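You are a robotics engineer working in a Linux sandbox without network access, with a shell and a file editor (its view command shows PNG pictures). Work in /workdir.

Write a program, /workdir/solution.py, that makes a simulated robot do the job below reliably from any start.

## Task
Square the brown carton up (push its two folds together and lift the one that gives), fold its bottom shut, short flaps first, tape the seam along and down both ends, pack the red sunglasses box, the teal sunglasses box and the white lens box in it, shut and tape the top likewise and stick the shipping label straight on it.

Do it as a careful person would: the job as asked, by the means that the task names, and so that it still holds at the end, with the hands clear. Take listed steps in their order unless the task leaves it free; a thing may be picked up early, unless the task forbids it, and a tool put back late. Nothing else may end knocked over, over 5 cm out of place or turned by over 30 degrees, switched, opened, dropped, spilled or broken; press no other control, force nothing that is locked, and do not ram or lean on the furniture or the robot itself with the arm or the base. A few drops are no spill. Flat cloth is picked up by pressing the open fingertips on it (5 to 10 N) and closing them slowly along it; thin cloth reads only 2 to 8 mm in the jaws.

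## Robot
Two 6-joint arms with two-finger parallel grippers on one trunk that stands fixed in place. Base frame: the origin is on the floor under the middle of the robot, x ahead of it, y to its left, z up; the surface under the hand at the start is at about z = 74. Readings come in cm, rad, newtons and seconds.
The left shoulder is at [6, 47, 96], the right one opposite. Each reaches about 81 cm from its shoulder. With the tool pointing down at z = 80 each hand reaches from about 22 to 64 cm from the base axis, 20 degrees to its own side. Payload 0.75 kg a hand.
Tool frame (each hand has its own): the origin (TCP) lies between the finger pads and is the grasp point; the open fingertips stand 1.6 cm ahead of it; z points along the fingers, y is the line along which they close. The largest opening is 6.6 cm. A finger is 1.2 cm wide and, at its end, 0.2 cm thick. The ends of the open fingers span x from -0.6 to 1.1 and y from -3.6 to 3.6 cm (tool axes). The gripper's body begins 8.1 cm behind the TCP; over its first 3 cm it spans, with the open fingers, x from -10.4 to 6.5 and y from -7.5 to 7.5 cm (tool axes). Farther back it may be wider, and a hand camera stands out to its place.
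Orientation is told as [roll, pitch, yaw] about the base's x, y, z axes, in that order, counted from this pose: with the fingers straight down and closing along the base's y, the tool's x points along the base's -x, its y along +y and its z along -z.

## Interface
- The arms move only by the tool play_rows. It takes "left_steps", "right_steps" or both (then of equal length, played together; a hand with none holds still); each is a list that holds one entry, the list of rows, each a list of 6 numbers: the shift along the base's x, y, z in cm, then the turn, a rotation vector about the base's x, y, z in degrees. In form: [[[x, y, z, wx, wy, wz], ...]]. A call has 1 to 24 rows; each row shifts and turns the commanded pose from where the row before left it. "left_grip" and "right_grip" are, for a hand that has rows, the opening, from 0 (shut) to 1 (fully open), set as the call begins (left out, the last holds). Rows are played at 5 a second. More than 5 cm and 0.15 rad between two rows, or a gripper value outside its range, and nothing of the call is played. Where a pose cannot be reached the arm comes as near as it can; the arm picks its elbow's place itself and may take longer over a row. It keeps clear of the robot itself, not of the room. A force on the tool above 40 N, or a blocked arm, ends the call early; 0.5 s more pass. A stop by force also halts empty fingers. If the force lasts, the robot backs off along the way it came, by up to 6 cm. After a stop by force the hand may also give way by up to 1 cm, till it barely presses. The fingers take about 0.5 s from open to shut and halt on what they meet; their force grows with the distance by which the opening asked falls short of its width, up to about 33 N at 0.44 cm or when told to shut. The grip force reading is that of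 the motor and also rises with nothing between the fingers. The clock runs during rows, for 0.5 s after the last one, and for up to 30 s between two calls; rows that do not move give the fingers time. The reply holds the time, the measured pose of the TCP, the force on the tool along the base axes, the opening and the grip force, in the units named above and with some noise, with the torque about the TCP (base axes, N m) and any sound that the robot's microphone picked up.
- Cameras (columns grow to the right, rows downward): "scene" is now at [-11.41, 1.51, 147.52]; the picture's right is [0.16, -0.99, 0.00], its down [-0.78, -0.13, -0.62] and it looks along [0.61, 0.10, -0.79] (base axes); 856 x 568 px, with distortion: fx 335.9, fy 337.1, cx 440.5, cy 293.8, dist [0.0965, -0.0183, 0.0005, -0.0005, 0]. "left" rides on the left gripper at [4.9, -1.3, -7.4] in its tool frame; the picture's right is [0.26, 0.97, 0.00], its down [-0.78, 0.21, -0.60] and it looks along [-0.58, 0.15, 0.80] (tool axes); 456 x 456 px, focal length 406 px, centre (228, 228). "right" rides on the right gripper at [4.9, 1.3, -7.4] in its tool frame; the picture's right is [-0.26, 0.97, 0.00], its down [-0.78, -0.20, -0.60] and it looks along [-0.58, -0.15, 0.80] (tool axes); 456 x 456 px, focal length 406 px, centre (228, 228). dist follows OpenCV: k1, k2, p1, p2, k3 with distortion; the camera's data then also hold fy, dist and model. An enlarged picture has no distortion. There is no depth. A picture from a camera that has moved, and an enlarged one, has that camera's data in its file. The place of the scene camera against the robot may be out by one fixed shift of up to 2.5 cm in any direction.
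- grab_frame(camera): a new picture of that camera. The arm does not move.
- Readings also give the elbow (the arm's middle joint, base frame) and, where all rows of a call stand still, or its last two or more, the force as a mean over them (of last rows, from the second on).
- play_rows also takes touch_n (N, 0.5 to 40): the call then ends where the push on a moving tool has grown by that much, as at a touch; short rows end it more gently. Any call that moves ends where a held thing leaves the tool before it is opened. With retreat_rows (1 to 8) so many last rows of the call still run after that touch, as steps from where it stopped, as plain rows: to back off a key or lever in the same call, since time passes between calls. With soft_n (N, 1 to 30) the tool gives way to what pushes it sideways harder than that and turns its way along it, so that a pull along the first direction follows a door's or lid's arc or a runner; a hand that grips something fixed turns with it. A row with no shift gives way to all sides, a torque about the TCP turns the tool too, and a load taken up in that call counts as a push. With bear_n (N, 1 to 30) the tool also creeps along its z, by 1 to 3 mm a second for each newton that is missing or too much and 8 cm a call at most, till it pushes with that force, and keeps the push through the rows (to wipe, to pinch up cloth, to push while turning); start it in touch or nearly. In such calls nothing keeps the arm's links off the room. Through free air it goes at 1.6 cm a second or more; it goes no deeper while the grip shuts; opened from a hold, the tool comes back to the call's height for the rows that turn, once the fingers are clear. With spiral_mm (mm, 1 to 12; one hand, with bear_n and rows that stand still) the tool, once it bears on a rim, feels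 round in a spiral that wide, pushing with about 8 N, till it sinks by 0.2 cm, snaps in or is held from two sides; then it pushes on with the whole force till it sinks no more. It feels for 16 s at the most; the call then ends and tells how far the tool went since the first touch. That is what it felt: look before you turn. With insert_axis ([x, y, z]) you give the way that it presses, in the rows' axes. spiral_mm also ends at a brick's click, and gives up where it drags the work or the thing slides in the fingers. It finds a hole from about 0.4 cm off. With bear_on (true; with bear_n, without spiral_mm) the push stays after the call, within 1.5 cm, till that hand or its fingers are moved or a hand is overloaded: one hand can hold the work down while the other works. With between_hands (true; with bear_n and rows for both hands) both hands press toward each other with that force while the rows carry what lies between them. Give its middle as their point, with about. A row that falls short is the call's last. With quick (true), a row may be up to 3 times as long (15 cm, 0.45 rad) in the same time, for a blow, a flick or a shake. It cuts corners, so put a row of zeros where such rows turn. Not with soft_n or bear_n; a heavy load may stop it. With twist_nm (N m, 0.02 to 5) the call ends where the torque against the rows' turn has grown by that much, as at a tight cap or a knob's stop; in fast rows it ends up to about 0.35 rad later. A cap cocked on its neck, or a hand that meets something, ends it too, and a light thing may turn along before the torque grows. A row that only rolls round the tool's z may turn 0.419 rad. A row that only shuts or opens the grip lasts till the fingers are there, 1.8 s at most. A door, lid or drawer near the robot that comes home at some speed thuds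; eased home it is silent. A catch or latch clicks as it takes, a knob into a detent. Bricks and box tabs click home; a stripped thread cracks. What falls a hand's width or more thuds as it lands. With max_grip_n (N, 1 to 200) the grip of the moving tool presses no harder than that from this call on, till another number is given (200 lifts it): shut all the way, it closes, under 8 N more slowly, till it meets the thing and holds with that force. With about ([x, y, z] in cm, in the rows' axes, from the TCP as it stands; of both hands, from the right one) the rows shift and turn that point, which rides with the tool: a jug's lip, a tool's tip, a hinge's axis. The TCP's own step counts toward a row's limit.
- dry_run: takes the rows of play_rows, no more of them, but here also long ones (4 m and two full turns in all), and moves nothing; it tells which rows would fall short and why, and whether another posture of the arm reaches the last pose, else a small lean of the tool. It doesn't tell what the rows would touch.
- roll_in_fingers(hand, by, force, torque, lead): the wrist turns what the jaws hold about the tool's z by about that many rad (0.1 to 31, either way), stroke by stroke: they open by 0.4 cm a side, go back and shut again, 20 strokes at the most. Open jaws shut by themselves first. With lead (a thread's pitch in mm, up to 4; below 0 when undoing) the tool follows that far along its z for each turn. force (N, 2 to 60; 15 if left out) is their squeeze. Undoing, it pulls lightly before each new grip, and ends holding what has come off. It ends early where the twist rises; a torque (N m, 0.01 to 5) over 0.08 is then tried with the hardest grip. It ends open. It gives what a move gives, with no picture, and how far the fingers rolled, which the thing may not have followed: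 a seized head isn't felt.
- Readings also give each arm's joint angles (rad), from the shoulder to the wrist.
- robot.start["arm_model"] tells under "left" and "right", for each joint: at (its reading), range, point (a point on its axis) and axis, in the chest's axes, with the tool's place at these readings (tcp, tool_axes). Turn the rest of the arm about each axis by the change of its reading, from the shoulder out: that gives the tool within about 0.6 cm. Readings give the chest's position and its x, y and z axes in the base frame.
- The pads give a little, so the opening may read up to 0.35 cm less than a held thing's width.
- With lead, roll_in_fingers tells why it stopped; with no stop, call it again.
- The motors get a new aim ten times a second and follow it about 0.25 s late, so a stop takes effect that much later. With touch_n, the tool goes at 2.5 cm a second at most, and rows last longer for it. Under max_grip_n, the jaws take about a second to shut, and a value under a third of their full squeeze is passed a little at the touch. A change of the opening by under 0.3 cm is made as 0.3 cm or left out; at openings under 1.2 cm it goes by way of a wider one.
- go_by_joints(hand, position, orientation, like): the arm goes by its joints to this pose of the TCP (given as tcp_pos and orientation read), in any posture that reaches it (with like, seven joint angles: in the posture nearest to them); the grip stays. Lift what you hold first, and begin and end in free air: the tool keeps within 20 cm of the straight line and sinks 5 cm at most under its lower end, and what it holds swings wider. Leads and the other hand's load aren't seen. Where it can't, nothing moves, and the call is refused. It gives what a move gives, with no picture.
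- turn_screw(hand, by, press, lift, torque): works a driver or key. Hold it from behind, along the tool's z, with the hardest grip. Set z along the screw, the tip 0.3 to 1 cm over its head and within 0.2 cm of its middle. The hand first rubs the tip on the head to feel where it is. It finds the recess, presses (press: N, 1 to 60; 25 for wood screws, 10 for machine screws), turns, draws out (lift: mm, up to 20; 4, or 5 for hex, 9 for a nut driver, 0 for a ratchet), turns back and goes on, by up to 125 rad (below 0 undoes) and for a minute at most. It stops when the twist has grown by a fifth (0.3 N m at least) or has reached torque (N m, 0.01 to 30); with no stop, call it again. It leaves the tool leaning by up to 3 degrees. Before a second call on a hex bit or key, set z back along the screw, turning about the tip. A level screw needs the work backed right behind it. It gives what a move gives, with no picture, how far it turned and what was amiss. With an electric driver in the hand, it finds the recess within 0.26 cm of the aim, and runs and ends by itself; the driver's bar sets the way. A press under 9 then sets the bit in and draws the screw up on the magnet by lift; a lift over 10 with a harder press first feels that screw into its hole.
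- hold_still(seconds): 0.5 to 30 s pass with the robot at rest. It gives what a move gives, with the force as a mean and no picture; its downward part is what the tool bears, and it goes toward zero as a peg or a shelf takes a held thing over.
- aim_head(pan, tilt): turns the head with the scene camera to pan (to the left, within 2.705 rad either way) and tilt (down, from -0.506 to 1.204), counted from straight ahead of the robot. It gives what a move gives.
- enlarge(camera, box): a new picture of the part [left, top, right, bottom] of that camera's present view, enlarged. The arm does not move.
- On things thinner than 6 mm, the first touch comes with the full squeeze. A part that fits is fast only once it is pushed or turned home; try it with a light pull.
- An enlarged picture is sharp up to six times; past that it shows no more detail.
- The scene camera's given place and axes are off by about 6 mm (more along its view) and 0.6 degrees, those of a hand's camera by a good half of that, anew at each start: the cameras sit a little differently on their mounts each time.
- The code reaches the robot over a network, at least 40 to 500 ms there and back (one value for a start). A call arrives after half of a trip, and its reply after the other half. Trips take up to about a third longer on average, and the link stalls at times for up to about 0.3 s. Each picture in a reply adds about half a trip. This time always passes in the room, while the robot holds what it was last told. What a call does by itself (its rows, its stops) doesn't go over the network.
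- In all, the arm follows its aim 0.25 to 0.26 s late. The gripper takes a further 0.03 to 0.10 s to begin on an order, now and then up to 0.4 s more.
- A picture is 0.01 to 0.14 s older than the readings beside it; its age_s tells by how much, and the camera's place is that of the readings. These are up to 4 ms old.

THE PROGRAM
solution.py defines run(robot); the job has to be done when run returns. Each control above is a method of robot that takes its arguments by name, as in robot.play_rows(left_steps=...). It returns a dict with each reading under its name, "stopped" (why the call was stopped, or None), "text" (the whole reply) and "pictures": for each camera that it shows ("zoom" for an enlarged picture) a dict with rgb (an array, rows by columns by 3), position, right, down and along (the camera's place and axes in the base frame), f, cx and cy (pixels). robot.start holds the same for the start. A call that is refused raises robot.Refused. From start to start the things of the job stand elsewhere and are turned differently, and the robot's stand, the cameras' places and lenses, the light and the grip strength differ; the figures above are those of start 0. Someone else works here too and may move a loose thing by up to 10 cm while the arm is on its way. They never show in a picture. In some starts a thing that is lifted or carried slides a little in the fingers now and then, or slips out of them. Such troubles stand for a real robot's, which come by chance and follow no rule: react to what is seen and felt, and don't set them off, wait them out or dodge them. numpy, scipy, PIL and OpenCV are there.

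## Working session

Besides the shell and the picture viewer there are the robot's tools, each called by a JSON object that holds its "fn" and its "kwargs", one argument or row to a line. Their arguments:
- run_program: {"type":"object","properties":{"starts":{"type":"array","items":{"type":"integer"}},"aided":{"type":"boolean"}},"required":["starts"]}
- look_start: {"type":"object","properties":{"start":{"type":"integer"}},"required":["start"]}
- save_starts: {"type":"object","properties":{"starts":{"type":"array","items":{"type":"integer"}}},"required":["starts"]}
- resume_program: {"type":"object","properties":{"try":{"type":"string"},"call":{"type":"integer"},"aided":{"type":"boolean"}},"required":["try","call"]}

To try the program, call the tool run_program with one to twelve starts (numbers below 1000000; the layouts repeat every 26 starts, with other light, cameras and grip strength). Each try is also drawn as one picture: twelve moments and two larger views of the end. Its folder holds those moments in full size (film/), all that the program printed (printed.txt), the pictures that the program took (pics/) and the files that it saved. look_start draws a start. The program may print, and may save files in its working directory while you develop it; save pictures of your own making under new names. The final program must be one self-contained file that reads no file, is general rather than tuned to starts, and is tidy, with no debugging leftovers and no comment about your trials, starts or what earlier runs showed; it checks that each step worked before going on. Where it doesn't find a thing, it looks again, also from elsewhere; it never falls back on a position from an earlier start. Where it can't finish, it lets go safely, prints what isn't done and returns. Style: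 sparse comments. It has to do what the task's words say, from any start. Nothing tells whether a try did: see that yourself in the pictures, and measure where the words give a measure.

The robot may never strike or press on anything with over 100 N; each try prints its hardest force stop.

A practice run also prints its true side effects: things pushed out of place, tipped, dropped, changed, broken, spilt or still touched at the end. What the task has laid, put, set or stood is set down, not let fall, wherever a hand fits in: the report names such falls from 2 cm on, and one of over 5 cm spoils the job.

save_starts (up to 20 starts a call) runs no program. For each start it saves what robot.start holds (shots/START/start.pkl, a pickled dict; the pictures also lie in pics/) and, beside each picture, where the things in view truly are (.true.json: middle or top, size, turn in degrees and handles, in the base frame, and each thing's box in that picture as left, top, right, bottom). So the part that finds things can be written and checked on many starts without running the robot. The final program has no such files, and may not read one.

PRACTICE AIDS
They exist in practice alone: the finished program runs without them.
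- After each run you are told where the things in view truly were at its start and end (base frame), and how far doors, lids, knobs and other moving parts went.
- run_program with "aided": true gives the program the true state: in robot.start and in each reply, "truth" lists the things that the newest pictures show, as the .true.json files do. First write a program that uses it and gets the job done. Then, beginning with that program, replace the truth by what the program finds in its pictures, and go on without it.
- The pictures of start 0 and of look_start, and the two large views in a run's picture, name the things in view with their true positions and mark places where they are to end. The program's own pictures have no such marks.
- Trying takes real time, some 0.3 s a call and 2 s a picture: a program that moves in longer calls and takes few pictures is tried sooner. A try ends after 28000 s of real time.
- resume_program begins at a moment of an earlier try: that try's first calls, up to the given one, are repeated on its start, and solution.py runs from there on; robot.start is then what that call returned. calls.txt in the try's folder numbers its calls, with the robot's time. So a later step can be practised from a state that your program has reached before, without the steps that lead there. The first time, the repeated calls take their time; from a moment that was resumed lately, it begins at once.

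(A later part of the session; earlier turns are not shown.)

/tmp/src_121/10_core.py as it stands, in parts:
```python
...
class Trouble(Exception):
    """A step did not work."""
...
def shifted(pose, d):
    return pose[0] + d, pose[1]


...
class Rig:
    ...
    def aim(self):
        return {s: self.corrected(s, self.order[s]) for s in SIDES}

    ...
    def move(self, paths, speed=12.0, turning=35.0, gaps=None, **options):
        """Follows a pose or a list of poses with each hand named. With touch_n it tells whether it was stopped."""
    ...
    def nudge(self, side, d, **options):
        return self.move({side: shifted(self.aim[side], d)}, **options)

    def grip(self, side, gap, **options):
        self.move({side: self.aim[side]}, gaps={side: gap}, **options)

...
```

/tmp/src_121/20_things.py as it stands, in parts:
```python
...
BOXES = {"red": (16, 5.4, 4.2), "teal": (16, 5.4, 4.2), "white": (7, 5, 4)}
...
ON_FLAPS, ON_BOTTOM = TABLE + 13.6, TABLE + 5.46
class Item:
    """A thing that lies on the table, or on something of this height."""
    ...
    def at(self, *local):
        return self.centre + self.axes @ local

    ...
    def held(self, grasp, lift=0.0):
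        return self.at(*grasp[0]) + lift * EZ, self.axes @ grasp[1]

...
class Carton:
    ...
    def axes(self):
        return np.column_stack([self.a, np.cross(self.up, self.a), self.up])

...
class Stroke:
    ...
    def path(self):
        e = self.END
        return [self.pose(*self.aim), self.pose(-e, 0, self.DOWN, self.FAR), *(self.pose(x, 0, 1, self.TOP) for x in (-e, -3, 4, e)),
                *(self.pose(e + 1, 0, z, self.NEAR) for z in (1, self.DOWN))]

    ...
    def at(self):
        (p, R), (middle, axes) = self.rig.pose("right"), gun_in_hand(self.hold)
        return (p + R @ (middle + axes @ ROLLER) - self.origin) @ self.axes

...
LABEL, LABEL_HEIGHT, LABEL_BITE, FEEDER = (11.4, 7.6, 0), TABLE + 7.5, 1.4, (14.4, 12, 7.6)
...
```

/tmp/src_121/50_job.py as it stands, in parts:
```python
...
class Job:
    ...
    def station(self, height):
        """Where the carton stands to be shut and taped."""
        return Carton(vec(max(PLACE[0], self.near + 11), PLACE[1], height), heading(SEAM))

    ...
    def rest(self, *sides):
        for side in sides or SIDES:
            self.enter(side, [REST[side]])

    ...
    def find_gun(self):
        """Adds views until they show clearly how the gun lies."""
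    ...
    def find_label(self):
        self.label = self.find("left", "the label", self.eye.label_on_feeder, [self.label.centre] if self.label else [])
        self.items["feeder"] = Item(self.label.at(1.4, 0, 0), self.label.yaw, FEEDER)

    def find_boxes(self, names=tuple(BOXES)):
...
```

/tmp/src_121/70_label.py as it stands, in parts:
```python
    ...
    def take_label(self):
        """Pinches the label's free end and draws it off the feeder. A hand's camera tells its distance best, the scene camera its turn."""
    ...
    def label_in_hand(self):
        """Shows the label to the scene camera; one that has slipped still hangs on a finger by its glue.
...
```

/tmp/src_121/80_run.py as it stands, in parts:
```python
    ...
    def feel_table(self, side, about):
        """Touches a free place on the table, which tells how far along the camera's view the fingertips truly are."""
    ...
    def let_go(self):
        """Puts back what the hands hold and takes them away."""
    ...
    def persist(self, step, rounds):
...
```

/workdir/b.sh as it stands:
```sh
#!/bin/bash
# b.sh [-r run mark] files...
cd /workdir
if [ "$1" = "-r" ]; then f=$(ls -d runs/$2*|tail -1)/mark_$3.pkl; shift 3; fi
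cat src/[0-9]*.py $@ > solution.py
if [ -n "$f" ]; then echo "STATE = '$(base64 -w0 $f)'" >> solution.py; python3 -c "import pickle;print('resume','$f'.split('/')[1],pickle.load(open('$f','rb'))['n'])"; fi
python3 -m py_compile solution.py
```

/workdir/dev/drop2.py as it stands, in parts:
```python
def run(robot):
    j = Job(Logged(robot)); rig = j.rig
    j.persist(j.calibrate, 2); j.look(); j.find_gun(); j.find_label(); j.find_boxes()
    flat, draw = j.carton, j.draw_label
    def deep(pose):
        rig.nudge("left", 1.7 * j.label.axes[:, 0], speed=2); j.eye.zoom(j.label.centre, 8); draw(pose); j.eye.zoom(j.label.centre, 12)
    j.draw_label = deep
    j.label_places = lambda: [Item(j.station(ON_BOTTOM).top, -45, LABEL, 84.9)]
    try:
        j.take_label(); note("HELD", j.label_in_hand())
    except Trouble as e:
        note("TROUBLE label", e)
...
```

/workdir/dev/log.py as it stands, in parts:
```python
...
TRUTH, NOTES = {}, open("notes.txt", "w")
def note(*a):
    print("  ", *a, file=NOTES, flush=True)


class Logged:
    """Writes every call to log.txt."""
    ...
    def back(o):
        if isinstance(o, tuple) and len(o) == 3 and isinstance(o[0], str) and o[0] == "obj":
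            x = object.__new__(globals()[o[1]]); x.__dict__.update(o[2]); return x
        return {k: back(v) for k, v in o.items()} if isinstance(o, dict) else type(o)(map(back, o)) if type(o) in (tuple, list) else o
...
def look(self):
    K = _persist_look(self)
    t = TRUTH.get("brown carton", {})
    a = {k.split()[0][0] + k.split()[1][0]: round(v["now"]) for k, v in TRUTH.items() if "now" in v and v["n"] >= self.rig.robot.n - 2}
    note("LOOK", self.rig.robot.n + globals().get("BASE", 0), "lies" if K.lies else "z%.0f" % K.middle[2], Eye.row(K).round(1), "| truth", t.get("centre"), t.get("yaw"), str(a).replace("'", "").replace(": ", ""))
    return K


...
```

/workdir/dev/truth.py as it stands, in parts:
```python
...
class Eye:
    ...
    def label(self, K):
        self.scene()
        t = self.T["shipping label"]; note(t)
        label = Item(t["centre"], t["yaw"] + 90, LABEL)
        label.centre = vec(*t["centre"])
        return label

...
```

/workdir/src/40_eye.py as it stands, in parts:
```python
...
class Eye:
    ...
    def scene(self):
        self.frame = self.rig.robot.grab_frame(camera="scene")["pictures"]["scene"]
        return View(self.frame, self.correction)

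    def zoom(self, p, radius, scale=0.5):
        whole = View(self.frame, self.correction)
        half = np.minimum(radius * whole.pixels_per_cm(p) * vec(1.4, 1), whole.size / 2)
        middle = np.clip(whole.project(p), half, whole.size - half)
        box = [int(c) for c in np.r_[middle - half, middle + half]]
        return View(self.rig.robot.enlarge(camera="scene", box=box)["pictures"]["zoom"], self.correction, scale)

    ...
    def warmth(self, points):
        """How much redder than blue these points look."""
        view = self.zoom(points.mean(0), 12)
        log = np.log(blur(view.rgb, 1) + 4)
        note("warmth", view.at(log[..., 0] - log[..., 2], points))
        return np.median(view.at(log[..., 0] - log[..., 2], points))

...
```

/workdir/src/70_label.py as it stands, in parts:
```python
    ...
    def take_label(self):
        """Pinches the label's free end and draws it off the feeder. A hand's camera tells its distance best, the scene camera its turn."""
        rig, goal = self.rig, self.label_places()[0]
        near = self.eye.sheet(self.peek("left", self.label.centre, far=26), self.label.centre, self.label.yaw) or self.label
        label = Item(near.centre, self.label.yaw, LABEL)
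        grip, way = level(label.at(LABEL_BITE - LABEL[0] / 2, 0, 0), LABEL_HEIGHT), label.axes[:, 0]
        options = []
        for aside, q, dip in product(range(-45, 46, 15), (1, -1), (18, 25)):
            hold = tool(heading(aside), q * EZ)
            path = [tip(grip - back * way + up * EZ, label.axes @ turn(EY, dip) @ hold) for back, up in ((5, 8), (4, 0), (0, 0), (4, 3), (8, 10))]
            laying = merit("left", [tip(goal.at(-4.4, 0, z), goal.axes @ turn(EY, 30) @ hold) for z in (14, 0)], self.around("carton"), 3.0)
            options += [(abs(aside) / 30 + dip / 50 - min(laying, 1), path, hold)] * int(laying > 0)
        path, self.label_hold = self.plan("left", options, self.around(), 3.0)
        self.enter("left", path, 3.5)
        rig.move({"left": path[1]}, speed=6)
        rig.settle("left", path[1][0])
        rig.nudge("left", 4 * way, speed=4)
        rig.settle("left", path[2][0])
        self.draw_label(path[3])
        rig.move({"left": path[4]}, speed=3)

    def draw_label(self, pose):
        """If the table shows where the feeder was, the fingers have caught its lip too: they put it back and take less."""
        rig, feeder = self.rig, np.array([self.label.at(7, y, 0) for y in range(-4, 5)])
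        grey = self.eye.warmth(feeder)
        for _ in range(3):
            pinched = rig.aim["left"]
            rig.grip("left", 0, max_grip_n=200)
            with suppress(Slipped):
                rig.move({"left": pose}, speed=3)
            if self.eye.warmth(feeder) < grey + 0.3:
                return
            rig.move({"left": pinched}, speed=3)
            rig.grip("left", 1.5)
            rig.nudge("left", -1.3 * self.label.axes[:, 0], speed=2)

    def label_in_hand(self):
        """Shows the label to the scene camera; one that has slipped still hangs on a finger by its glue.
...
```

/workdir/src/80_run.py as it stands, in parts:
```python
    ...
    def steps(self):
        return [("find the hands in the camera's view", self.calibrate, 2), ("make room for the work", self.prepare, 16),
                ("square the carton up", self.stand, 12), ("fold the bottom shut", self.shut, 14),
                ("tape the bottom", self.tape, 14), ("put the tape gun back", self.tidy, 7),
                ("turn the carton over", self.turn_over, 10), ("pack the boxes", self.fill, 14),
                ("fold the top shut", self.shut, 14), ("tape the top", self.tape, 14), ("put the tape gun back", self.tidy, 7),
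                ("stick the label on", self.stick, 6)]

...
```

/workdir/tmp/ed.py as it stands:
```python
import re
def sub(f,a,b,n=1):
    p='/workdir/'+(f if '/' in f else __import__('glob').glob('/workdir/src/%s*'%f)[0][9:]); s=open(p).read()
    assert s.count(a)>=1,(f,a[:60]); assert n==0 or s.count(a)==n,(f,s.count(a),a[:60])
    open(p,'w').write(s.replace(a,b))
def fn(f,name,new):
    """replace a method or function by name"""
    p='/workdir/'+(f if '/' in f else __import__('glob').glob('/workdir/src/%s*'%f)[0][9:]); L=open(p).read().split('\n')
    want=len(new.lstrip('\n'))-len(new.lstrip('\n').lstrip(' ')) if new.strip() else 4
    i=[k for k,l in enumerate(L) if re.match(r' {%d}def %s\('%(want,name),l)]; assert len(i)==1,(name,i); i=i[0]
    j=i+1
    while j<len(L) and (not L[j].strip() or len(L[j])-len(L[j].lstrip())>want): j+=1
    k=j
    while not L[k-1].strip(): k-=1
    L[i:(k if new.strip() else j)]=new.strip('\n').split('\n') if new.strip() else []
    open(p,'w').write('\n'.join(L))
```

```bash
cd /workdir && sed -n 1,485p src/10_core.py
```

```text
"""Squares up a carton, shuts and tapes it, packs it and labels it. Lengths are in cm, angles in degrees."""
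from contextlib import suppress
from itertools import islice, product

import cv2
import numpy as np
from scipy import ndimage
from scipy.optimize import least_squares, minimize
from scipy.spatial.transform import Rotation

TABLE, TABLE_DEPTH = 74.0, 70.0
EX, EY, EZ = np.eye(3)
DOWN = np.diag([-1.0, 1.0, -1.0])
SIDES = ("left", "right")
OPEN, NO_LOAD = 6.6, np.zeros((0, 4))


class Trouble(Exception):
    """A step did not work."""


class Slipped(Trouble):
    """A thing has left the fingers."""


class NoWay(Trouble):
    """An arm can't get there."""


class NoPlan(NoWay):
    """A move was not begun."""


class Short(NoWay):
    """A move ended at the limit of the arm's reach."""


def first_of(action, choices):
    """Does an action with the first of the choices for which there is a plan."""
    for choice in choices[:-1]:
        with suppress(NoPlan):
            return action(*choice)
    return action(*choices[-1])


# ---------------------------------------------------------------- geometry

def vec(*v):
    return np.array(v, float)


def norm(v):
    return float(np.linalg.norm(v))


def unit(v):
    return np.asarray(v, float) / (norm(v) + 1e-12)


def sin(deg):
    return np.sin(np.radians(deg))


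def cos(deg):
    return np.cos(np.radians(deg))


def spin(w):
    return cv2.Rodrigues(np.radians(np.asarray(w, float)))[0]


def turn(axis, deg):
    return spin(unit(axis) * deg)


def rotvec(R):
    return np.degrees(Rotation.from_matrix(R).as_rotvec())


def wrap(a, period=360.0):
    return (a + period / 2) % period - period / 2


def heading(deg):
    return vec(cos(deg), sin(deg), 0)


def azimuth(v):
    return float(np.degrees(np.arctan2(v[1], v[0])))


def level(p, z):
    return vec(p[0], p[1], z)


def tool(z, y):
    """Tool axes with the fingers along z, closing as nearly as possible along y."""
    z = unit(z)
    y = unit(y - z * np.dot(y, z))
    return np.column_stack([np.cross(y, z), y, z])


def leaning(yaw, lean, roll=0.0):
    """Fingers down, leaning toward the heading yaw; without roll the hand camera is below."""
    return turn(EZ, yaw) @ turn(EY, -lean) @ DOWN @ turn(EZ, roll)


def tip(p, R):
    """The pose that puts the fingertips at p."""
    return p - 1.6 * R[:, 2], R


def shifted(pose, d):
    return pose[0] + d, pose[1]


def backed(pose, d):
    return shifted(pose, -d * pose[1][:, 2])


def between(path, cm=3.0, deg=6.0):
    yield path[0]
    for (p, R), (q, S) in zip(path, path[1:]):
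        w = rotvec(S @ R.T)
        n = int(max(norm(q - p) / cm, norm(w) / deg)) + 1
        for t in np.arange(1, n + 1) / n:
            yield p + t * (q - p), spin(t * w) @ R


# ---------------------------------------------------------------- the arms

SHOULDER = {"left": vec(6, 47, 96), "right": vec(6, -47, 96)}
UPPER, FORE, HAND, CRANK = 30.594, 30.0, 20.0, 11.31
LIMITS = np.array([[-175, 175], [-104, 70], [16, 178], [-175, 175], [-105, 126], [-175, 175]], float)
SENSE = {"left": vec(-1, 1, 1, -1, 1, -1), "right": np.ones(6)}
FLANGE = np.array([[0, 0, -1.0], [0, 1, 0], [1, 0, 0]])


def elbow(side, q):
    return SHOULDER[side] + UPPER * (heading(q[0]) * sin(q[1] + CRANK) + EZ * cos(q[1] + CRANK))


def forearm(q):
    return turn(EZ, q[0]) @ turn(EY, q[1] + q[2] - 90)


def reached(side, q):
    F = forearm(q)
    R = F @ turn(EX, q[3]) @ turn(EY, q[4]) @ turn(EX, q[5]) @ FLANGE.T
    return elbow(side, q) + FORE * F[:, 0] + HAND * R[:, 2], R


def postures(side, p, R):
    """The two elbow-up sets of joint angles of a pose, and the reach that is left."""
    w = p - HAND * R[:, 2] - SHOULDER[side]
    d = norm(w)
    bend = np.degrees(np.arccos(np.clip((d * d - UPPER ** 2 - FORE ** 2) / (2 * UPPER * FORE), -1, 1)))
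    upper = np.degrees(np.arctan2(np.hypot(w[0], w[1]), w[2]) - np.arctan2(FORE * sin(bend), UPPER + FORE * cos(bend)))
    arm = [azimuth(w), upper - CRANK, bend + CRANK]
    M = forearm(arm).T @ R @ FLANGE
    a, b, c = np.degrees([np.arctan2(M[1, 0], -M[2, 0]), np.arccos(np.clip(M[0, 0], -1, 1)), np.arctan2(M[0, 1], M[0, 2])])
    return [vec(*arm, a, b, c), vec(*arm, wrap(a + 180), -b, wrap(c + 180))], UPPER + FORE - d


def within(side, p, R):
    """The pose itself, or the nearest that the arm reaches."""
    w = p - HAND * R[:, 2] - SHOULDER[side]
    return p - unit(w) * max(0.0, norm(w) - UPPER - FORE + 0.5), R


def margin(side, path, q):
    """The least room that the joints keep along a path begun in the posture q, and the last posture."""
    least = 90.0
    for p, R in between(path):
        both, spare = postures(side, p, R)
        both = [q + wrap(c - q) for c in both]
        step = [np.abs(c - q)[3:].sum() for c in both]
        q = both[int(np.argmin(step))]
        least = min(least, (q - LIMITS[:, 0]).min(), (LIMITS[:, 1] - q).min(), 10 * (spare - 0.4), 110 - min(step), abs(q[4]))
    return least, q


def roomiest(side, path):
    """The most room that a path can be followed with, and the posture to begin it in."""
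    return max(((margin(side, path, q)[0], q) for q in postures(side, *path[0])[0]), key=lambda m: m[0])


def arm_balls(side, p, R, gap=0.0, tips=False):
    """Hand and forearm as balls (x, y, z, radius); the last two centimetres of the fingers only with tips."""
    finger = [(0.3, 0.7)] * tips + [(3.2, 0.9), (5.3, 1.4), (7.6, 1.8)]
    hand = [(-0.1 * d, k * (gap / 2 + 0.8 * r), 1.6 - d, r) for k in (-1, 1) for d, r in finger]
    hand += [(x, y, -9.8, 1.8) for x in (-0.7, 0.7) for y in (-5.7, -2.9, 0, 2.9, 5.7)]
    hand += [(x, y, -10.2, 2.0) for x in (-8.4, -5.4) for y in (-0.6, 0.6)]
    hand += [(4.9, -1.3 if side == "left" else 1.3, -8.0, 1.7), (0, 0, -13.5, 3.4), (0, 0, -17, 3.4), (0, 0, -20.5, 3.6)]
    balls = np.array(hand)
    balls[:, :3] = p + balls[:, :3] @ R.T
    fore = np.linspace(p - HAND * R[:, 2], elbow(side, postures(side, p, R)[0][0]), 6)[1:]
    return np.vstack([balls, np.c_[fore, np.full(5, 3.4)]])


def block(centre, axes, size):
    return np.asarray(centre, float), np.asarray(axes, float), np.asarray(size, float) / 2


STAND = [block((-12, 0, 42), np.eye(3), (60, 200, 84))] + [block(p - 6 * EZ, np.eye(3), (13, 13, 16)) for p in SHOULDER.values()]


def distance(points, box):
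    centre, axes, half = box
    d = np.abs((points - centre) @ axes) - half
    return np.linalg.norm(np.maximum(d, 0), axis=-1) + np.minimum(d.max(-1), 0)


def clearance(balls, blocks, other=None):
    least = (balls[:, 2] - balls[:, 3] + np.where(balls[:, 3] < 1.5, 0.8, -0.5)).min() - TABLE
    for box in blocks:
        least = min(least, (distance(balls[:, :3], box) - balls[:, 3]).min())
    if other is not None:
        apart = np.linalg.norm(balls[:, None, :3] - other[:, :3], axis=2) - balls[:, None, 3] - other[:, 3]
        least = min(least, apart.min() - 2.0)
    return least


def merit(side, path, blocks, gap=0.0, others=None, floor=-9.0):
    """How well a path suits an arm, up to 2: the lesser of its clearance and a tenth of its joints' room."""
    least = min(2.0, *(postures(side, p, R)[1] - 0.4 for p, R in path))
    for i, (p, R) in enumerate(path):
        if least < floor:
            return least
        other = None if others is None else others[min(i, len(others) - 1)]
        least = min(least, clearance(arm_balls(side, p, R, gap), blocks, other))
    return least if least < floor else min(least, roomiest(side, path)[0] / 10)


def choose(side, options, blocks, gap=0.0, others=None):
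    """Of the options (cost, path, anything), the one whose merit exceeds its cost most; its merit comes first."""
    best, score = None, -np.inf
    for option in sorted(options, key=lambda o: o[0]):
        if 2.0 - option[0] <= score:
            break
        m = merit(side, option[1], blocks, gap, others, score + option[0])
        if m - option[0] - 3 * (m < 0) > score:
            best, score = (m, *option[1:]), m - option[0] - 3 * (m < 0)
    return best


class Rig:
    """Moves the arms. Readings and orders are in the motors' terms; all else is corrected for the joints' offsets."""

    def __init__(self, robot):
        self.robot, self.state = robot, robot.start
        self.order, self.lost = {s: self.reading(s) for s in SIDES}, set()
        self.offsets = dict.fromkeys(SIDES, np.zeros(6))
        self.load = dict.fromkeys(SIDES, NO_LOAD)

    def reading(self, side):
        R = Rotation.from_euler("xyz", self.state[side + "_orientation"]).as_matrix() @ DOWN
        return vec(*self.state[side + "_tcp_pos"]), R

    def angles(self, side, pose):
        return postures(side, *pose)[0][int(self.joints(side)[4] < 0)]

    def corrected(self, side, pose, way=1):
        return reached(side, self.angles(side, pose) + way * self.offsets[side])

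    def pose(self, side):
        return self.corrected(side, self.reading(side))

    @property
    def aim(self):
        return {s: self.corrected(s, self.order[s]) for s in SIDES}

    def tip(self, side):
        p, R = self.pose(side)
        return p + 1.6 * R[:, 2]

    def force(self, side):
        return vec(*self.state[side + "_wrist_force"])

    def gap(self, side):
        return self.state[side + "_finger_gap"]

    def joints(self, side):
        q = np.degrees(np.delete(self.state[side + "_joint angles"], 2))
        return q * SENSE[side] + self.offsets[side]

    def balls(self, side, pose=None, gap=None, tips=False):
        """An arm and what it holds, as it stands or at a pose."""
        p, R = pose or self.pose(side)
        load = np.c_[p + self.load[side][:, :3] @ R.T, self.load[side][:, 3]]
        return np.vstack([arm_balls(side, p, R, self.gap(side) if gap is None else gap, tips), load])

    def move(self, paths, speed=12.0, turning=35.0, gaps=None, **options):
        """Follows a pose or a list of poses with each hand named. With touch_n it tells whether it was stopped."""
        paths = {s: p if isinstance(p, list) else [p] for s, p in paths.items()}
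        rows, at = {s: [] for s in paths}, dict(self.order)
        for k in range(max(map(len, paths.values()))):
            legs = {}
            for s, path in paths.items():
                p, R = self.corrected(s, within(s, *path[min(k, len(path) - 1)]), -1)
                legs[s], at[s] = np.r_[p - at[s][0], rotvec(R @ at[s][1].T)], (p, R)
            seconds = max(max(norm(d[:3]) / speed, norm(d[3:]) / turning) for d in legs.values())
            n = max(1, int(np.ceil(5 * seconds - 1e-6)))
            for s, d in legs.items():
                rows[s] += [(d / n).tolist()] * n
        for i in range(0, max(map(len, rows.values())), 24):
            call = {s + "_steps": [r[i:i + 24]] for s, r in rows.items()}
            call.update({s + "_grip": float(np.clip(g / OPEN, 0, 1)) for s, g in (gaps or {}).items()})
            self.state = self.robot.play_rows(**call, **options)
            stop, short = self.state["stopped"] or "", "out of reach" in self.state["text"]
            if "as much as was asked" in stop and not short:
                for s in paths:
                    (p, R), (q, S) = self.order[s], at[s]
                    t = (self.reading(s)[0] - p) @ (q - p) / (norm(q - p) ** 2 + 1e-9)
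                    self.order[s] = p + t * (q - p), spin(t * rotvec(S @ R.T)) @ R
                self.lost.update(paths)
                return True
            if stop:
                raise self.mishap(stop)
            if short:
                self.lose_track(paths)
                if any(norm(self.order[s][0] - at[s][0]) > 1.5 or norm(rotvec(self.order[s][1] @ at[s][1].T)) > 9 for s in paths):
                    raise Short("a pose is out of reach")
                return False
        self.order = at
        return False

    def lose_track(self, sides):
        self.order.update({s: self.reading(s) for s in sides})
        self.lost.update(sides)

    def mishap(self, why):
        """A stop resets the orders of both hands."""
        self.lose_track(SIDES)
        for side in SIDES:
            if "left the tool" in why and side + " hand" in why:
                self.load[side] = NO_LOAD
        return (Slipped if "left the tool" in why else Trouble if "force" in why else NoWay)(why)

    def nudge(self, side, d, **options):
        return self.move({side: shifted(self.aim[side], d)}, **options)

    def grip(self, side, gap, **options):
        self.move({side: self.aim[side]}, gaps={side: gap}, **options)

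    def wait(self, seconds):
        self.state = self.robot.hold_still(seconds=seconds)

    def settle(self, side, p):
        """Takes up the lag that the joints' friction leaves."""
        lag = p - self.pose(side)[0]
        if norm(lag) > 0.15:
            with suppress(Short):
                self.nudge(side, lag * min(1.0, 1.5 / norm(lag)), speed=4)

    def touch(self, side, d, newtons=7):
        """Feels along d. Friction can pass for a touch, so a firmer push has to stop at the same place. Gives the fingertips' place."""
        end, way, last, free = self.tip(side) + d, unit(d), None, self.force(side)
        for _ in range(12):
            left = (end - self.tip(side)) @ way
            if left < 0.1:
                return None
            try:
                stopped = self.nudge(side, (left + 0.6 + (last is not None)) * way, speed=2, touch_n=newtons + 5 * (last is not None))
            except Short:
                return None
            lag = (self.aim[side][0] - self.pose(side)[0]) @ way
            bearing = not stopped and lag > 1.2 and (free - self.force(side)) @ way > newtons + 3
            if bearing or last is not None and (self.tip(side) - last) @ way < 0.25:
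                if not stopped:
                    self.nudge(side, -way * max(0, lag - 0.5), speed=4)
                break
            if stopped or last is not None:
                last = self.tip(side)
        return self.tip(side)

    def hop(self, side, q, halvings=3):
        p, R = reached(side, q - self.offsets[side])
        like = np.radians(np.insert((q - self.offsets[side]) * SENSE[side], 2, 0))
        try:
            self.state = self.robot.go_by_joints(hand=side, position=p.tolist(), like=like.tolist(),
                                                 orientation=Rotation.from_matrix(R @ DOWN).as_euler("xyz").tolist())
        except self.robot.Refused as refusal:
            if not halvings:
                raise Trouble(str(refusal))
            self.hop(side, (self.joints(side) + q) / 2, halvings - 1)
            return self.hop(side, q, halvings - 1)
        if self.state["stopped"]:
            raise self.mishap(self.state["stopped"])
        self.order[side] = p, R
        self.lost.discard(side)

    def travel(self, side, path, blocks, gap=None):
        """Goes through free air to the first pose of a path, in a posture that can follow the whole of it."""
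        for _ in range(2):
            try:
                return self.route(side, path, blocks, gap)
            except NoWay:
                q = self.joints(side)
                q[1:3] += max(0, 40 - q[2]) * vec(-0.6, 1)
                self.hop(side, np.clip(q, LIMITS[:, 0] + 8, LIMITS[:, 1] - 8))
        self.route(side, path, blocks, gap)

    def route(self, side, path, blocks, gap):
        other = self.balls(SIDES[side == "left"])

        def free(q):
            return clearance(self.balls(side, reached(side, q), gap, True), blocks, other)

        for _ in range(3):
            pose = self.pose(side)
            ways = [2.5 * way for way in (0 * EZ, EZ, -pose[1][:, 2])]
            rooms = [clearance(self.balls(side, shifted(pose, 2 * way), None, True), blocks, other) for way in ways]
            if rooms[0] > 1.2 or max(rooms) < rooms[0] + 0.5:
                break
            self.nudge(side, ways[int(np.argmax(rooms))], speed=8)
        now = self.joints(side)
        room, goal = roomiest(side, path)
        for q in postures(side, *path[0])[0]:
            if q[4] * now[4] > 0 and margin(side, path, q)[0] >= min(room, 20):
                goal = q
        gap = self.gap(side) if gap is None else gap
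        if gap < self.gap(side) - 0.3 or gap > self.gap(side) + 0.3 and free(now) > 1:
            self.grip(side, gap)

        def length(a, b):
            return np.abs((b - a) * [1.6, 1.6, 1.4, 1, 1, 0.8]).max() + 1e-6

        def rooms_along(route):
            for a, b in zip([now] + route, route):
                t = 0.0
                while t < 1:
                    room = free(a + t * (b - a))
                    yield room
                    t += np.clip(1.5 * room, 2, 7) / length(a, b)

        def raised(q, yaw, reach):
            return np.r_[yaw, postures(side, SHOULDER[side] + vec(reach, 0, 12), DOWN)[0][0][1:3], q[3:]]

        def lifted(q, height):
            p, R = reached(side, q)
            return min((q + wrap(c - q) for c in postures(side, p + height * EZ, R)[0]), key=lambda c: np.abs(c - q).sum())

        routes = [[goal]] if goal[4] * now[4] > 0 else []
        for height in (4, 8) if routes else ():
            route = [lifted(now, height), lifted(goal, height), goal]
            routes += [route] * all((LIMITS[:, 0] + 3 < q).all() and (q < LIMITS[:, 1] - 3).all() for q in route)
        for reach in (42, 34, 26):
            up, down = raised(now, now[0], reach), raised(goal, goal[0], reach)
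            if goal[4] * now[4] > 0:
                routes += [[down, goal], [up, goal], [up, down, goal]]
            routes += [[up, raised(now, now[0] / 3, reach), raised(goal, now[0] / 3, reach), down, goal]]
        needed = min(3.0, free(now) - 0.3, free(goal) - 0.3)
        dice, fixed, score, best = np.random.default_rng(0), len(routes), min(needed, 0), None
        for i in range(fixed + 200):
            if i >= fixed:
                via = np.linspace(now, goal, 5)[1:4:2] + dice.normal(size=(2, 6)) * (14, 12, 12, 25, 12, 25)
                routes.append([*np.clip(via, LIMITS[:, 0] + 8, LIMITS[:, 1] - 8), goal])
            least = needed
            for room in rooms_along(routes[i]):
                least = min(least, room)
                if least < score:
                    break
            else:
                score, best = least, routes[i]
            if best and (score >= needed or i >= fixed - 1 and score > 1):
                break
        if not best:
            raise NoWay("no free way for the %s arm" % side)
        route, poses = best, []
        pace = dict(speed=10, turning=20) if len(self.load[side]) else dict(speed=24, turning=42)
        for a, b in zip([now] + route, route):
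            if a[4] * b[4] > 0 and min(abs(a[4]), abs(b[4])) > 12:
                poses += [reached(side, q) for q in np.linspace(a, b, int(length(a, b) / 7) + 2)[1:]]
                continue
            if poses:
                self.move({side: poses}, **pace)
            poses = []
            self.hop(side, b)
        self.move({side: poses + [path[0]]}, **pace)
        if gap > self.gap(side) + 0.3:
            self.grip(side, gap)
        astray = not len(self.load[side]) and norm(self.reading(side)[0] - self.order[side][0]) > 2
        if (side in self.lost or astray) and free(goal) > 1.5:
            self.hop(side, goal)
```

```bash
cd /workdir && grep -n "LABEL_BITE" src/*.py && python3 - <<'EOF'
import sys; sys.path.insert(0,'tmp')
from ed import *
fn('70','draw_label','''
    def draw_label(self, pose):
        """If the table shows where the feeder was, the fingers have caught its lip too and put it back."""
        rig, way, feeder = self.rig, self.label.axes[:, 0], np.array([self.label.at(7, y, 0) for y in range(-4, 5)])
        grey, pinched = self.eye.warmth(feeder), rig.aim["left"]
        rig.grip("left", 0, max_grip_n=200)
        with suppress(Slipped):
            rig.move({"left": pose}, speed=3)
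        if self.eye.warmth(feeder) > grey + 0.3:
            self.done.append("lip")
            with suppress(Short):
                rig.move({"left": shifted(pinched, 0.5 * way)}, speed=3)
                rig.grip("left", 2.0)
            rig.nudge("left", -6 * way, speed=2, gaps={"left": 2.0})
            raise Trouble("the feeder came along with the label")
''')
sub('70','''label.at(LABEL_BITE - LABEL[0] / 2, 0, 0)''','''label.at(LABEL_BITE - LABEL[0] / 2 - 0.6 * self.done.count("lip"), 0, 0)''')
sub('80','self.tidy, 7)','self.tidy, 10)',2)
sub('80','self.stick, 6)','self.stick, 8)')
EOF
cat > dev/lab6.py <<'EOF'


def run(robot):
    j = Job(Logged(robot)); rig = j.rig
    j.persist(j.calibrate, 2); j.look(); j.find_gun(); j.find_label(); j.find_boxes()
    j.feel_table("left", np.mean([j.items[name].centre for name in BOXES], axis=0))
    draw = j.draw_label
    def deep(pose):
        rig.nudge("left", (0.5 if "lip" in j.done else 1.7) * j.label.axes[:, 0], speed=2); j.eye.zoom(j.label.centre, 8); draw(pose)
    j.draw_label = deep
    j.label_places = lambda: [Item(j.station(ON_BOTTOM).top, -45, LABEL, 84.9)]
    for _ in range(3):
        try:
            j.rest(); j.find_label(); note("LABEL", rig.robot.n, j.label.centre, j.label.yaw, TRUTH.get("label feeder", {}).get("centre"))
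            j.take_label(); held = j.label_in_hand(); note("HELD", rig.robot.n, held and held[1])
            if held: break
        except Trouble as e:
            note("TROUBLE label", e); j.let_go()
    j.rest(); j.eye.scene(); note("END", TRUTH.get("label feeder", {}))
EOF
./b.sh dev/log.py dev/lab6.py
```

```text
src/20_things.py:279:LABEL, LABEL_HEIGHT, LABEL_BITE, FEEDER = (11.4, 7.6, 0), TABLE + 7.5, 1.4, (14.4, 12, 7.6)
src/40_eye.py:161:            middles = (p + (q[:, :1] - LABEL_BITE) * x + q[:, 1:2] * y)[:, None] + 2 * halves.cumsum(1) - halves
src/70_label.py:22:        grip, way = level(label.at(LABEL_BITE - LABEL[0] / 2, 0, 0), LABEL_HEIGHT), label.axes[:, 0]
src/70_label.py:74:        return turn(EZ, -twist) @ self.label_hold, vec(LABEL_BITE - along, -across, 0)
```

{"fn": "run_program", "kwargs": {
  "starts": [4,7,10,19],
  "aided": true
}}

```text
start 4: the program ran to its end; ended at 343 s after 191 calls; force stops 0; side effects: none; picture: runs/125_start4/film.png
truly, at the start (base frame, cm): red sunglasses box middle [37.1, 0.4, 76.1], turned -27.0 degrees; brown carton inside top [36.0, -23.1, 82.8], turned -90.0 degrees; teal sunglasses box middle [41.9, 16.7, 76.1], turned -28.0 degrees; white lens box middle [53.2, -1.4, 76.0], turned 95.0 degrees; shipping label middle [57.3, 12.8, 81.5], turned -73.0 degrees; brown carton front top flap middle [49.9, -23.2, 74.2], turned to 0.0 degrees (shut 90.0, open 0.0); brown carton left wall middle [40.5, -19.7, 74.9], turned to 2.0 degrees (shut 90.0, open 0.0); brown carton left top flap middle [49.5, -19.7, 74.9], turned to 0.0 degrees (shut 90.0, open 0.0); brown carton back wall middle [40.4, -40.2, 75.2], turned to 178.0 degrees (shut 90.0, open 0.0); brown carton back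 top flap middle [49.8, -40.2, 75.2], turned to 0.0 degrees (shut 90.0, open 0.0); brown carton front bottom flap middle [31.1, -23.1, 74.2], turned to 0.0 degrees (shut 90.0, open 0.0); brown carton left bottom flap middle [31.5, -19.6, 74.9], turned to 0.0 degrees (shut 90.0, open 0.0); brown carton back bottom flap middle [31.0, -40.1, 75.2], turned to 0.0 degrees (shut 90.0, open 0.0); carton leaflet middle [75.2, -19.5, 87.3], turned -91.0 degrees; label feeder middle [59.8, 13.5, 77.7], turned -73.0 degrees; red tape gun middle [48.3, -63.4, 76.9], turned 20.0 degrees
truly, at the end (base frame, cm): red sunglasses box middle [37.4, 0.1, 76.1], turned -27.0 degrees; brown carton inside top [36.0, -23.1, 82.8], turned -90.0 degrees; teal sunglasses box middle [35.9, 13.0, 76.1], turned -15.0 degrees; white lens box middle [53.2, -1.4, 76.0], turned 95.0 degrees; shipping label middle [56.0, 11.6, 81.5], turned -68.0 degrees; brown carton back bottom flap middle [31.0, -40.1, 75.2], turned to 0.0 degrees (shut 90.0, open 0.0); brown carton back wall middle [40.4, -40.2, 75.2], turned to 178.0 degrees (shut 90.0, open 0.0); red tape gun middle [48.3, -63.4, 76.9], turned 20.0 degrees; brown carton back top flap middle [49.8, -40.2, 75.2], turned to 0.0 degrees (shut 90.0, open 0.0); brown carton front bottom flap middle [31.1, -23.1, 74.2], turned to 0.0 degrees (shut 90.0, open 0.0)
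truly, parts that move: brown carton front top flap turns from 90 (shut) to 0 (open) degrees: 0 at the start, 0 to 0 on the way, 0 at the end; brown carton left wall turns from 90 (shut) to 0 (open) degrees: 2 at the start, 2 to 2 on the way, 2 at the end; brown carton left top flap turns from 90 (shut) to 0 (open) degrees: 0 at the start, 0 to 0 on the way, 0 at the end; brown carton back wall turns from 90 (shut) to 0 (open) degrees: 178 at the start, 178 to 178 on the way, 178 at the end; brown carton back top flap turns from 90 (shut) to 0 (open) degrees: 0 at the start, 0 to 0 on the way, 0 at the end; brown carton front bottom flap turns from 90 (shut) to 0 (open) degrees: 0 at the start, 0 to 0 on the way, 0 at the end; brown carton left bottom flap turns from 90 (shut) to 0 (open) degrees: 0 at the start, 0 to 0 on the way, 0 at the end; brown carton back bottom flap turns from 90 (shut) to 0 (open) degrees: 0 at the start, 0 to 0 on the way, 0 at the end

start 7: the program ran to its end; ended at 300 s after 155 calls; force stops 0; side effects: parcel label is still touched; picture: runs/125_start7/film.png
truly, at the start (base frame, cm): red sunglasses box middle [37.7, 12.0, 76.1], turned -19.0 degrees; brown carton inside top [41.2, -7.4, 82.8], turned -114.0 degrees; teal sunglasses box middle [42.5, 31.5, 76.1], turned -176.0 degrees; white lens box middle [57.3, 9.9, 76.0], turned -144.0 degrees; shipping label middle [60.6, 25.6, 81.5], turned -78.0 degrees; brown carton front bottom flap middle [36.6, -5.4, 74.2], turned to 0.0 degrees (shut 90.0, open 0.0); brown carton left bottom flap middle [38.4, -2.4, 74.9], turned to 0.0 degrees (shut 90.0, open 0.0); brown carton back bottom flap middle [29.8, -21.0, 75.2], turned to 0.0 degrees (shut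 90.0, open 0.0); brown carton left wall middle [46.7, -6.0, 74.9], turned to 2.0 degrees (shut 90.0, open 0.0); brown carton back wall middle [38.4, -24.8, 75.2], turned to 178.0 degrees (shut 90.0, open 0.0); brown carton left top flap middle [54.9, -9.7, 74.9], turned to 0.0 degrees (shut 90.0, open 0.0); brown carton front top flap middle [53.8, -13.0, 74.2], turned to 0.0 degrees (shut 90.0, open 0.0); brown carton back top flap middle [46.9, -28.6, 75.2], turned to 0.0 degrees (shut 90.0, open 0.0); label feeder middle [63.1, 26.2, 77.7], turned -78.0 degrees
truly, at the end (base frame, cm): brown carton middle [45.2, -9.2, 74.2], turned -114.0 degrees; red sunglasses box middle [37.7, 12.0, 76.1], turned -19.0 degrees; brown carton inside top [41.2, -7.4, 82.8], turned -114.0 degrees; teal sunglasses box middle [42.5, 31.5, 76.1], turned -176.0 degrees; white lens box middle [57.3, 9.9, 76.0], turned -144.0 degrees; shipping label middle [26.5, 52.2, 101.8], turned 3.0 degrees; red tape gun middle [47.8, -46.7, 76.9], turned 19.0 degrees; brown carton right wall middle [36.9, -28.0, 74.5], turned to 2.0 degrees (shut 90.0, open 0.0); brown carton right top flap middle [45.2, -31.6, 74.5], turned to -0.0 degrees (shut 90.0, open 0.0); brown carton back wall middle [38.4, -24.8, 75.2], turned to 178.0 degrees (shut 90.0, open 0.0)
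truly, parts that move: brown carton front bottom flap turns from 90 (shut) to 0 (open) degrees: 0 at the start, 0 to 0 on the way, 0 at the end; brown carton left bottom flap turns from 90 (shut) to 0 (open) degrees: 0 at the start, 0 to 0 on the way, 0 at the end; brown carton back bottom flap turns from 90 (shut) to 0 (open) degrees: 0 at the start, 0 to 0 on the way, 0 at the end; brown carton left wall turns from 90 (shut) to 0 (open) degrees: 2 at the start, 2 to 2 on the way, 2 at the end; brown carton back wall turns from 90 (shut) to 0 (open) degrees: 178 at the start, 178 to 178 on the way, 178 at the end; brown carton left top flap turns from 90 (shut) to 0 (open) degrees: 0 at the start, 0 to 0 on the way, 0 at the end; brown carton front top flap turns from 90 (shut) to 0 (open) degrees: 0 at the start, 0 to 0 on the way, 0 at the end; brown carton back top flap turns from 90 (shut) to 0 (open) degrees: 0 at the start, 0 to 0 on the way, 0 at the end

start 10: the program ran to its end; ended at 303 s after 185 calls; force stops 0; side effects: none; picture: runs/125_start10/film.png
truly, at the start (base frame, cm): brown carton middle [41.5, -16.8, 74.2], turned -64.0 degrees; red sunglasses box middle [39.6, 10.4, 76.1], turned 24.0 degrees; brown carton inside top [37.5, -18.7, 82.8], turned -64.0 degrees; teal sunglasses box middle [40.3, 24.4, 76.1], turned 176.0 degrees; white lens box middle [60.5, 2.2, 76.0], turned 22.0 degrees; shipping label middle [62.9, 14.1, 81.5], turned -83.0 degrees; brown carton left wall middle [40.0, -13.6, 74.9], turned to 2.0 degrees (shut 90.0, open 0.0); brown carton left bottom flap middle [31.9, -17.5, 74.9], turned to 0.0 degrees (shut 90.0, open 0.0); brown carton front bottom flap middle [33.1, -20.9, 74.2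], turned to 0.0 degrees (shut 90.0, open 0.0); brown carton left top flap middle [48.1, -9.7, 74.9], turned to 0.0 degrees (shut 90.0, open 0.0); brown carton front top flap middle [50.0, -12.7, 74.2], turned to 0.0 degrees (shut 90.0, open 0.0); brown carton back wall middle [48.9, -32.1, 75.2], turned to 178.0 degrees (shut 90.0, open 0.0); brown carton back bottom flap middle [40.5, -36.1, 75.2], turned to 0.0 degrees (shut 90.0, open 0.0); brown carton back top flap middle [57.4, -28.0, 75.2], turned to 0.0 degrees (shut 90.0, open 0.0); label feeder middle [65.5, 14.4, 77.7], turned -83.0 degrees; red tape gun middle [49.2, -54.6, 76.9], turned 16.0 degrees
truly, at the end (base frame, cm): brown carton middle [41.5, -16.8, 74.2], turned -64.0 degrees; red sunglasses box middle [32.2, 9.4, 76.1], turned 23.0 degrees; brown carton inside top [37.5, -18.7, 82.8], turned -64.0 degrees; teal sunglasses box middle [40.3, 24.4, 76.1], turned 176.0 degrees; white lens box middle [60.5, 2.2, 76.0], turned 22.0 degrees; shipping label middle [61.1, 12.0, 81.5], turned -88.0 degrees; brown carton back bottom flap middle [40.5, -36.1, 75.2], turned to 0.0 degrees (shut 90.0, open 0.0); red tape gun middle [49.2, -54.6, 76.9], turned 16.0 degrees; brown carton back wall middle [48.9, -32.1, 75.2], turned to 178.0 degrees (shut 90.0, open 0.0)
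truly, parts that move: brown carton left wall turns from 90 (shut) to 0 (open) degrees: 2 at the start, 2 to 2 on the way, 2 at the end; brown carton left bottom flap turns from 90 (shut) to 0 (open) degrees: 0 at the start, 0 to 0 on the way, 0 at the end; brown carton front bottom flap turns from 90 (shut) to 0 (open) degrees: 0 at the start, 0 to 0 on the way, 0 at the end; brown carton left top flap turns from 90 (shut) to 0 (open) degrees: 0 at the start, 0 to 0 on the way, 0 at the end; brown carton front top flap turns from 90 (shut) to 0 (open) degrees: 0 at the start, 0 to 0 on the way, 0 at the end; brown carton back wall turns from 90 (shut) to 0 (open) degrees: 178 at the start, 178 to 178 on the way, 178 at the end; brown carton back bottom flap turns from 90 (shut) to 0 (open) degrees: 0 at the start, 0 to 0 on the way, 0 at the end; brown carton back top flap turns from 90 (shut) to 0 (open) degrees: 0 at the start, 0 to 0 on the way, 0 at the end

start 19: the program ran to its end; ended at 355 s after 157 calls; force stops 0; side effects: parcel label is still touched; picture: runs/125_start19/film.png
truly, at the start (base frame, cm): red sunglasses box middle [36.2, 12.4, 76.1], turned -2.0 degrees; brown carton inside top [32.2, -15.0, 82.8], turned -73.0 degrees; teal sunglasses box middle [35.3, 30.5, 76.1], turned 33.0 degrees; white lens box middle [54.2, 7.5, 76.0], turned 90.0 degrees; shipping label middle [50.6, 27.0, 81.5], turned -67.0 degrees; label feeder middle [52.9, 28.1, 77.7], turned -67.0 degrees; brown carton left wall middle [35.4, -10.3, 74.9], turned to 2.0 degrees (shut 90.0, open 0.0); brown carton left bottom flap middle [26.8, -12.9, 74.9], turned to 0.0 degrees (shut 90.0, open 0.0); brown carton front bottom flap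 middle [27.5, -16.4, 74.2], turned to 0.0 degrees (shut 90.0, open 0.0); brown carton left top flap middle [44.0, -7.7, 74.9], turned to 0.0 degrees (shut 90.0, open 0.0); brown carton front top flap middle [45.4, -10.9, 74.2], turned to 0.0 degrees (shut 90.0, open 0.0); brown carton back wall middle [41.4, -29.9, 75.2], turned to 178.0 degrees (shut 90.0, open 0.0); brown carton back bottom flap middle [32.4, -32.6, 75.2], turned to 0.0 degrees (shut 90.0, open 0.0); brown carton back top flap middle [50.4, -27.2, 75.2], turned to 0.0 degrees (shut 90.0, open 0.0); carton leaflet middle [73.3, -11.2, 87.3], turned -99.0 degrees
truly, at the end (base frame, cm): brown carton middle [36.4, -13.6, 74.2], turned -73.0 degrees; red sunglasses box middle [36.2, 12.4, 76.1], turned -2.0 degrees; brown carton inside top [32.2, -15.0, 82.8], turned -73.0 degrees; teal sunglasses box middle [35.3, 30.5, 76.1], turned 33.0 degrees; white lens box middle [54.2, 7.5, 76.0], turned 90.0 degrees; shipping label middle [27.1, 51.6, 102.0], turned 3.0 degrees; brown carton right bottom flap middle [33.8, -35.9, 74.5], turned to -0.0 degrees (shut 90.0, open 0.0); brown carton back bottom flap middle [32.4, -32.6, 75.2], turned to 0.0 degrees (shut 90.0, open 0.0); brown carton back wall middle [41.4, -29.9, 75.2], turned to 178.0 degrees (shut 90.0, open 0.0); red tape gun middle [53.7, -54.9, 76.9], turned 27.0 degrees
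truly, parts that move: brown carton left wall turns from 90 (shut) to 0 (open) degrees: 2 at the start, 2 to 2 on the way, 2 at the end; brown carton left bottom flap turns from 90 (shut) to 0 (open) degrees: 0 at the start, 0 to 0 on the way, 0 at the end; brown carton front bottom flap turns from 90 (shut) to 0 (open) degrees: 0 at the start, 0 to 0 on the way, 0 at the end; brown carton left top flap turns from 90 (shut) to 0 (open) degrees: 0 at the start, 0 to 0 on the way, 0 at the end; brown carton front top flap turns from 90 (shut) to 0 (open) degrees: 0 at the start, 0 to 0 on the way, 0 at the end; brown carton back wall turns from 90 (shut) to 0 (open) degrees: 178 at the start, 178 to 178 on the way, 178 at the end; brown carton back bottom flap turns from 90 (shut) to 0 (open) degrees: 0 at the start, 0 to 0 on the way, 0 at the end; brown carton back top flap turns from 90 (shut) to 0 (open) degrees: 0 at the start, 0 to 0 on the way, 0 at the end
```

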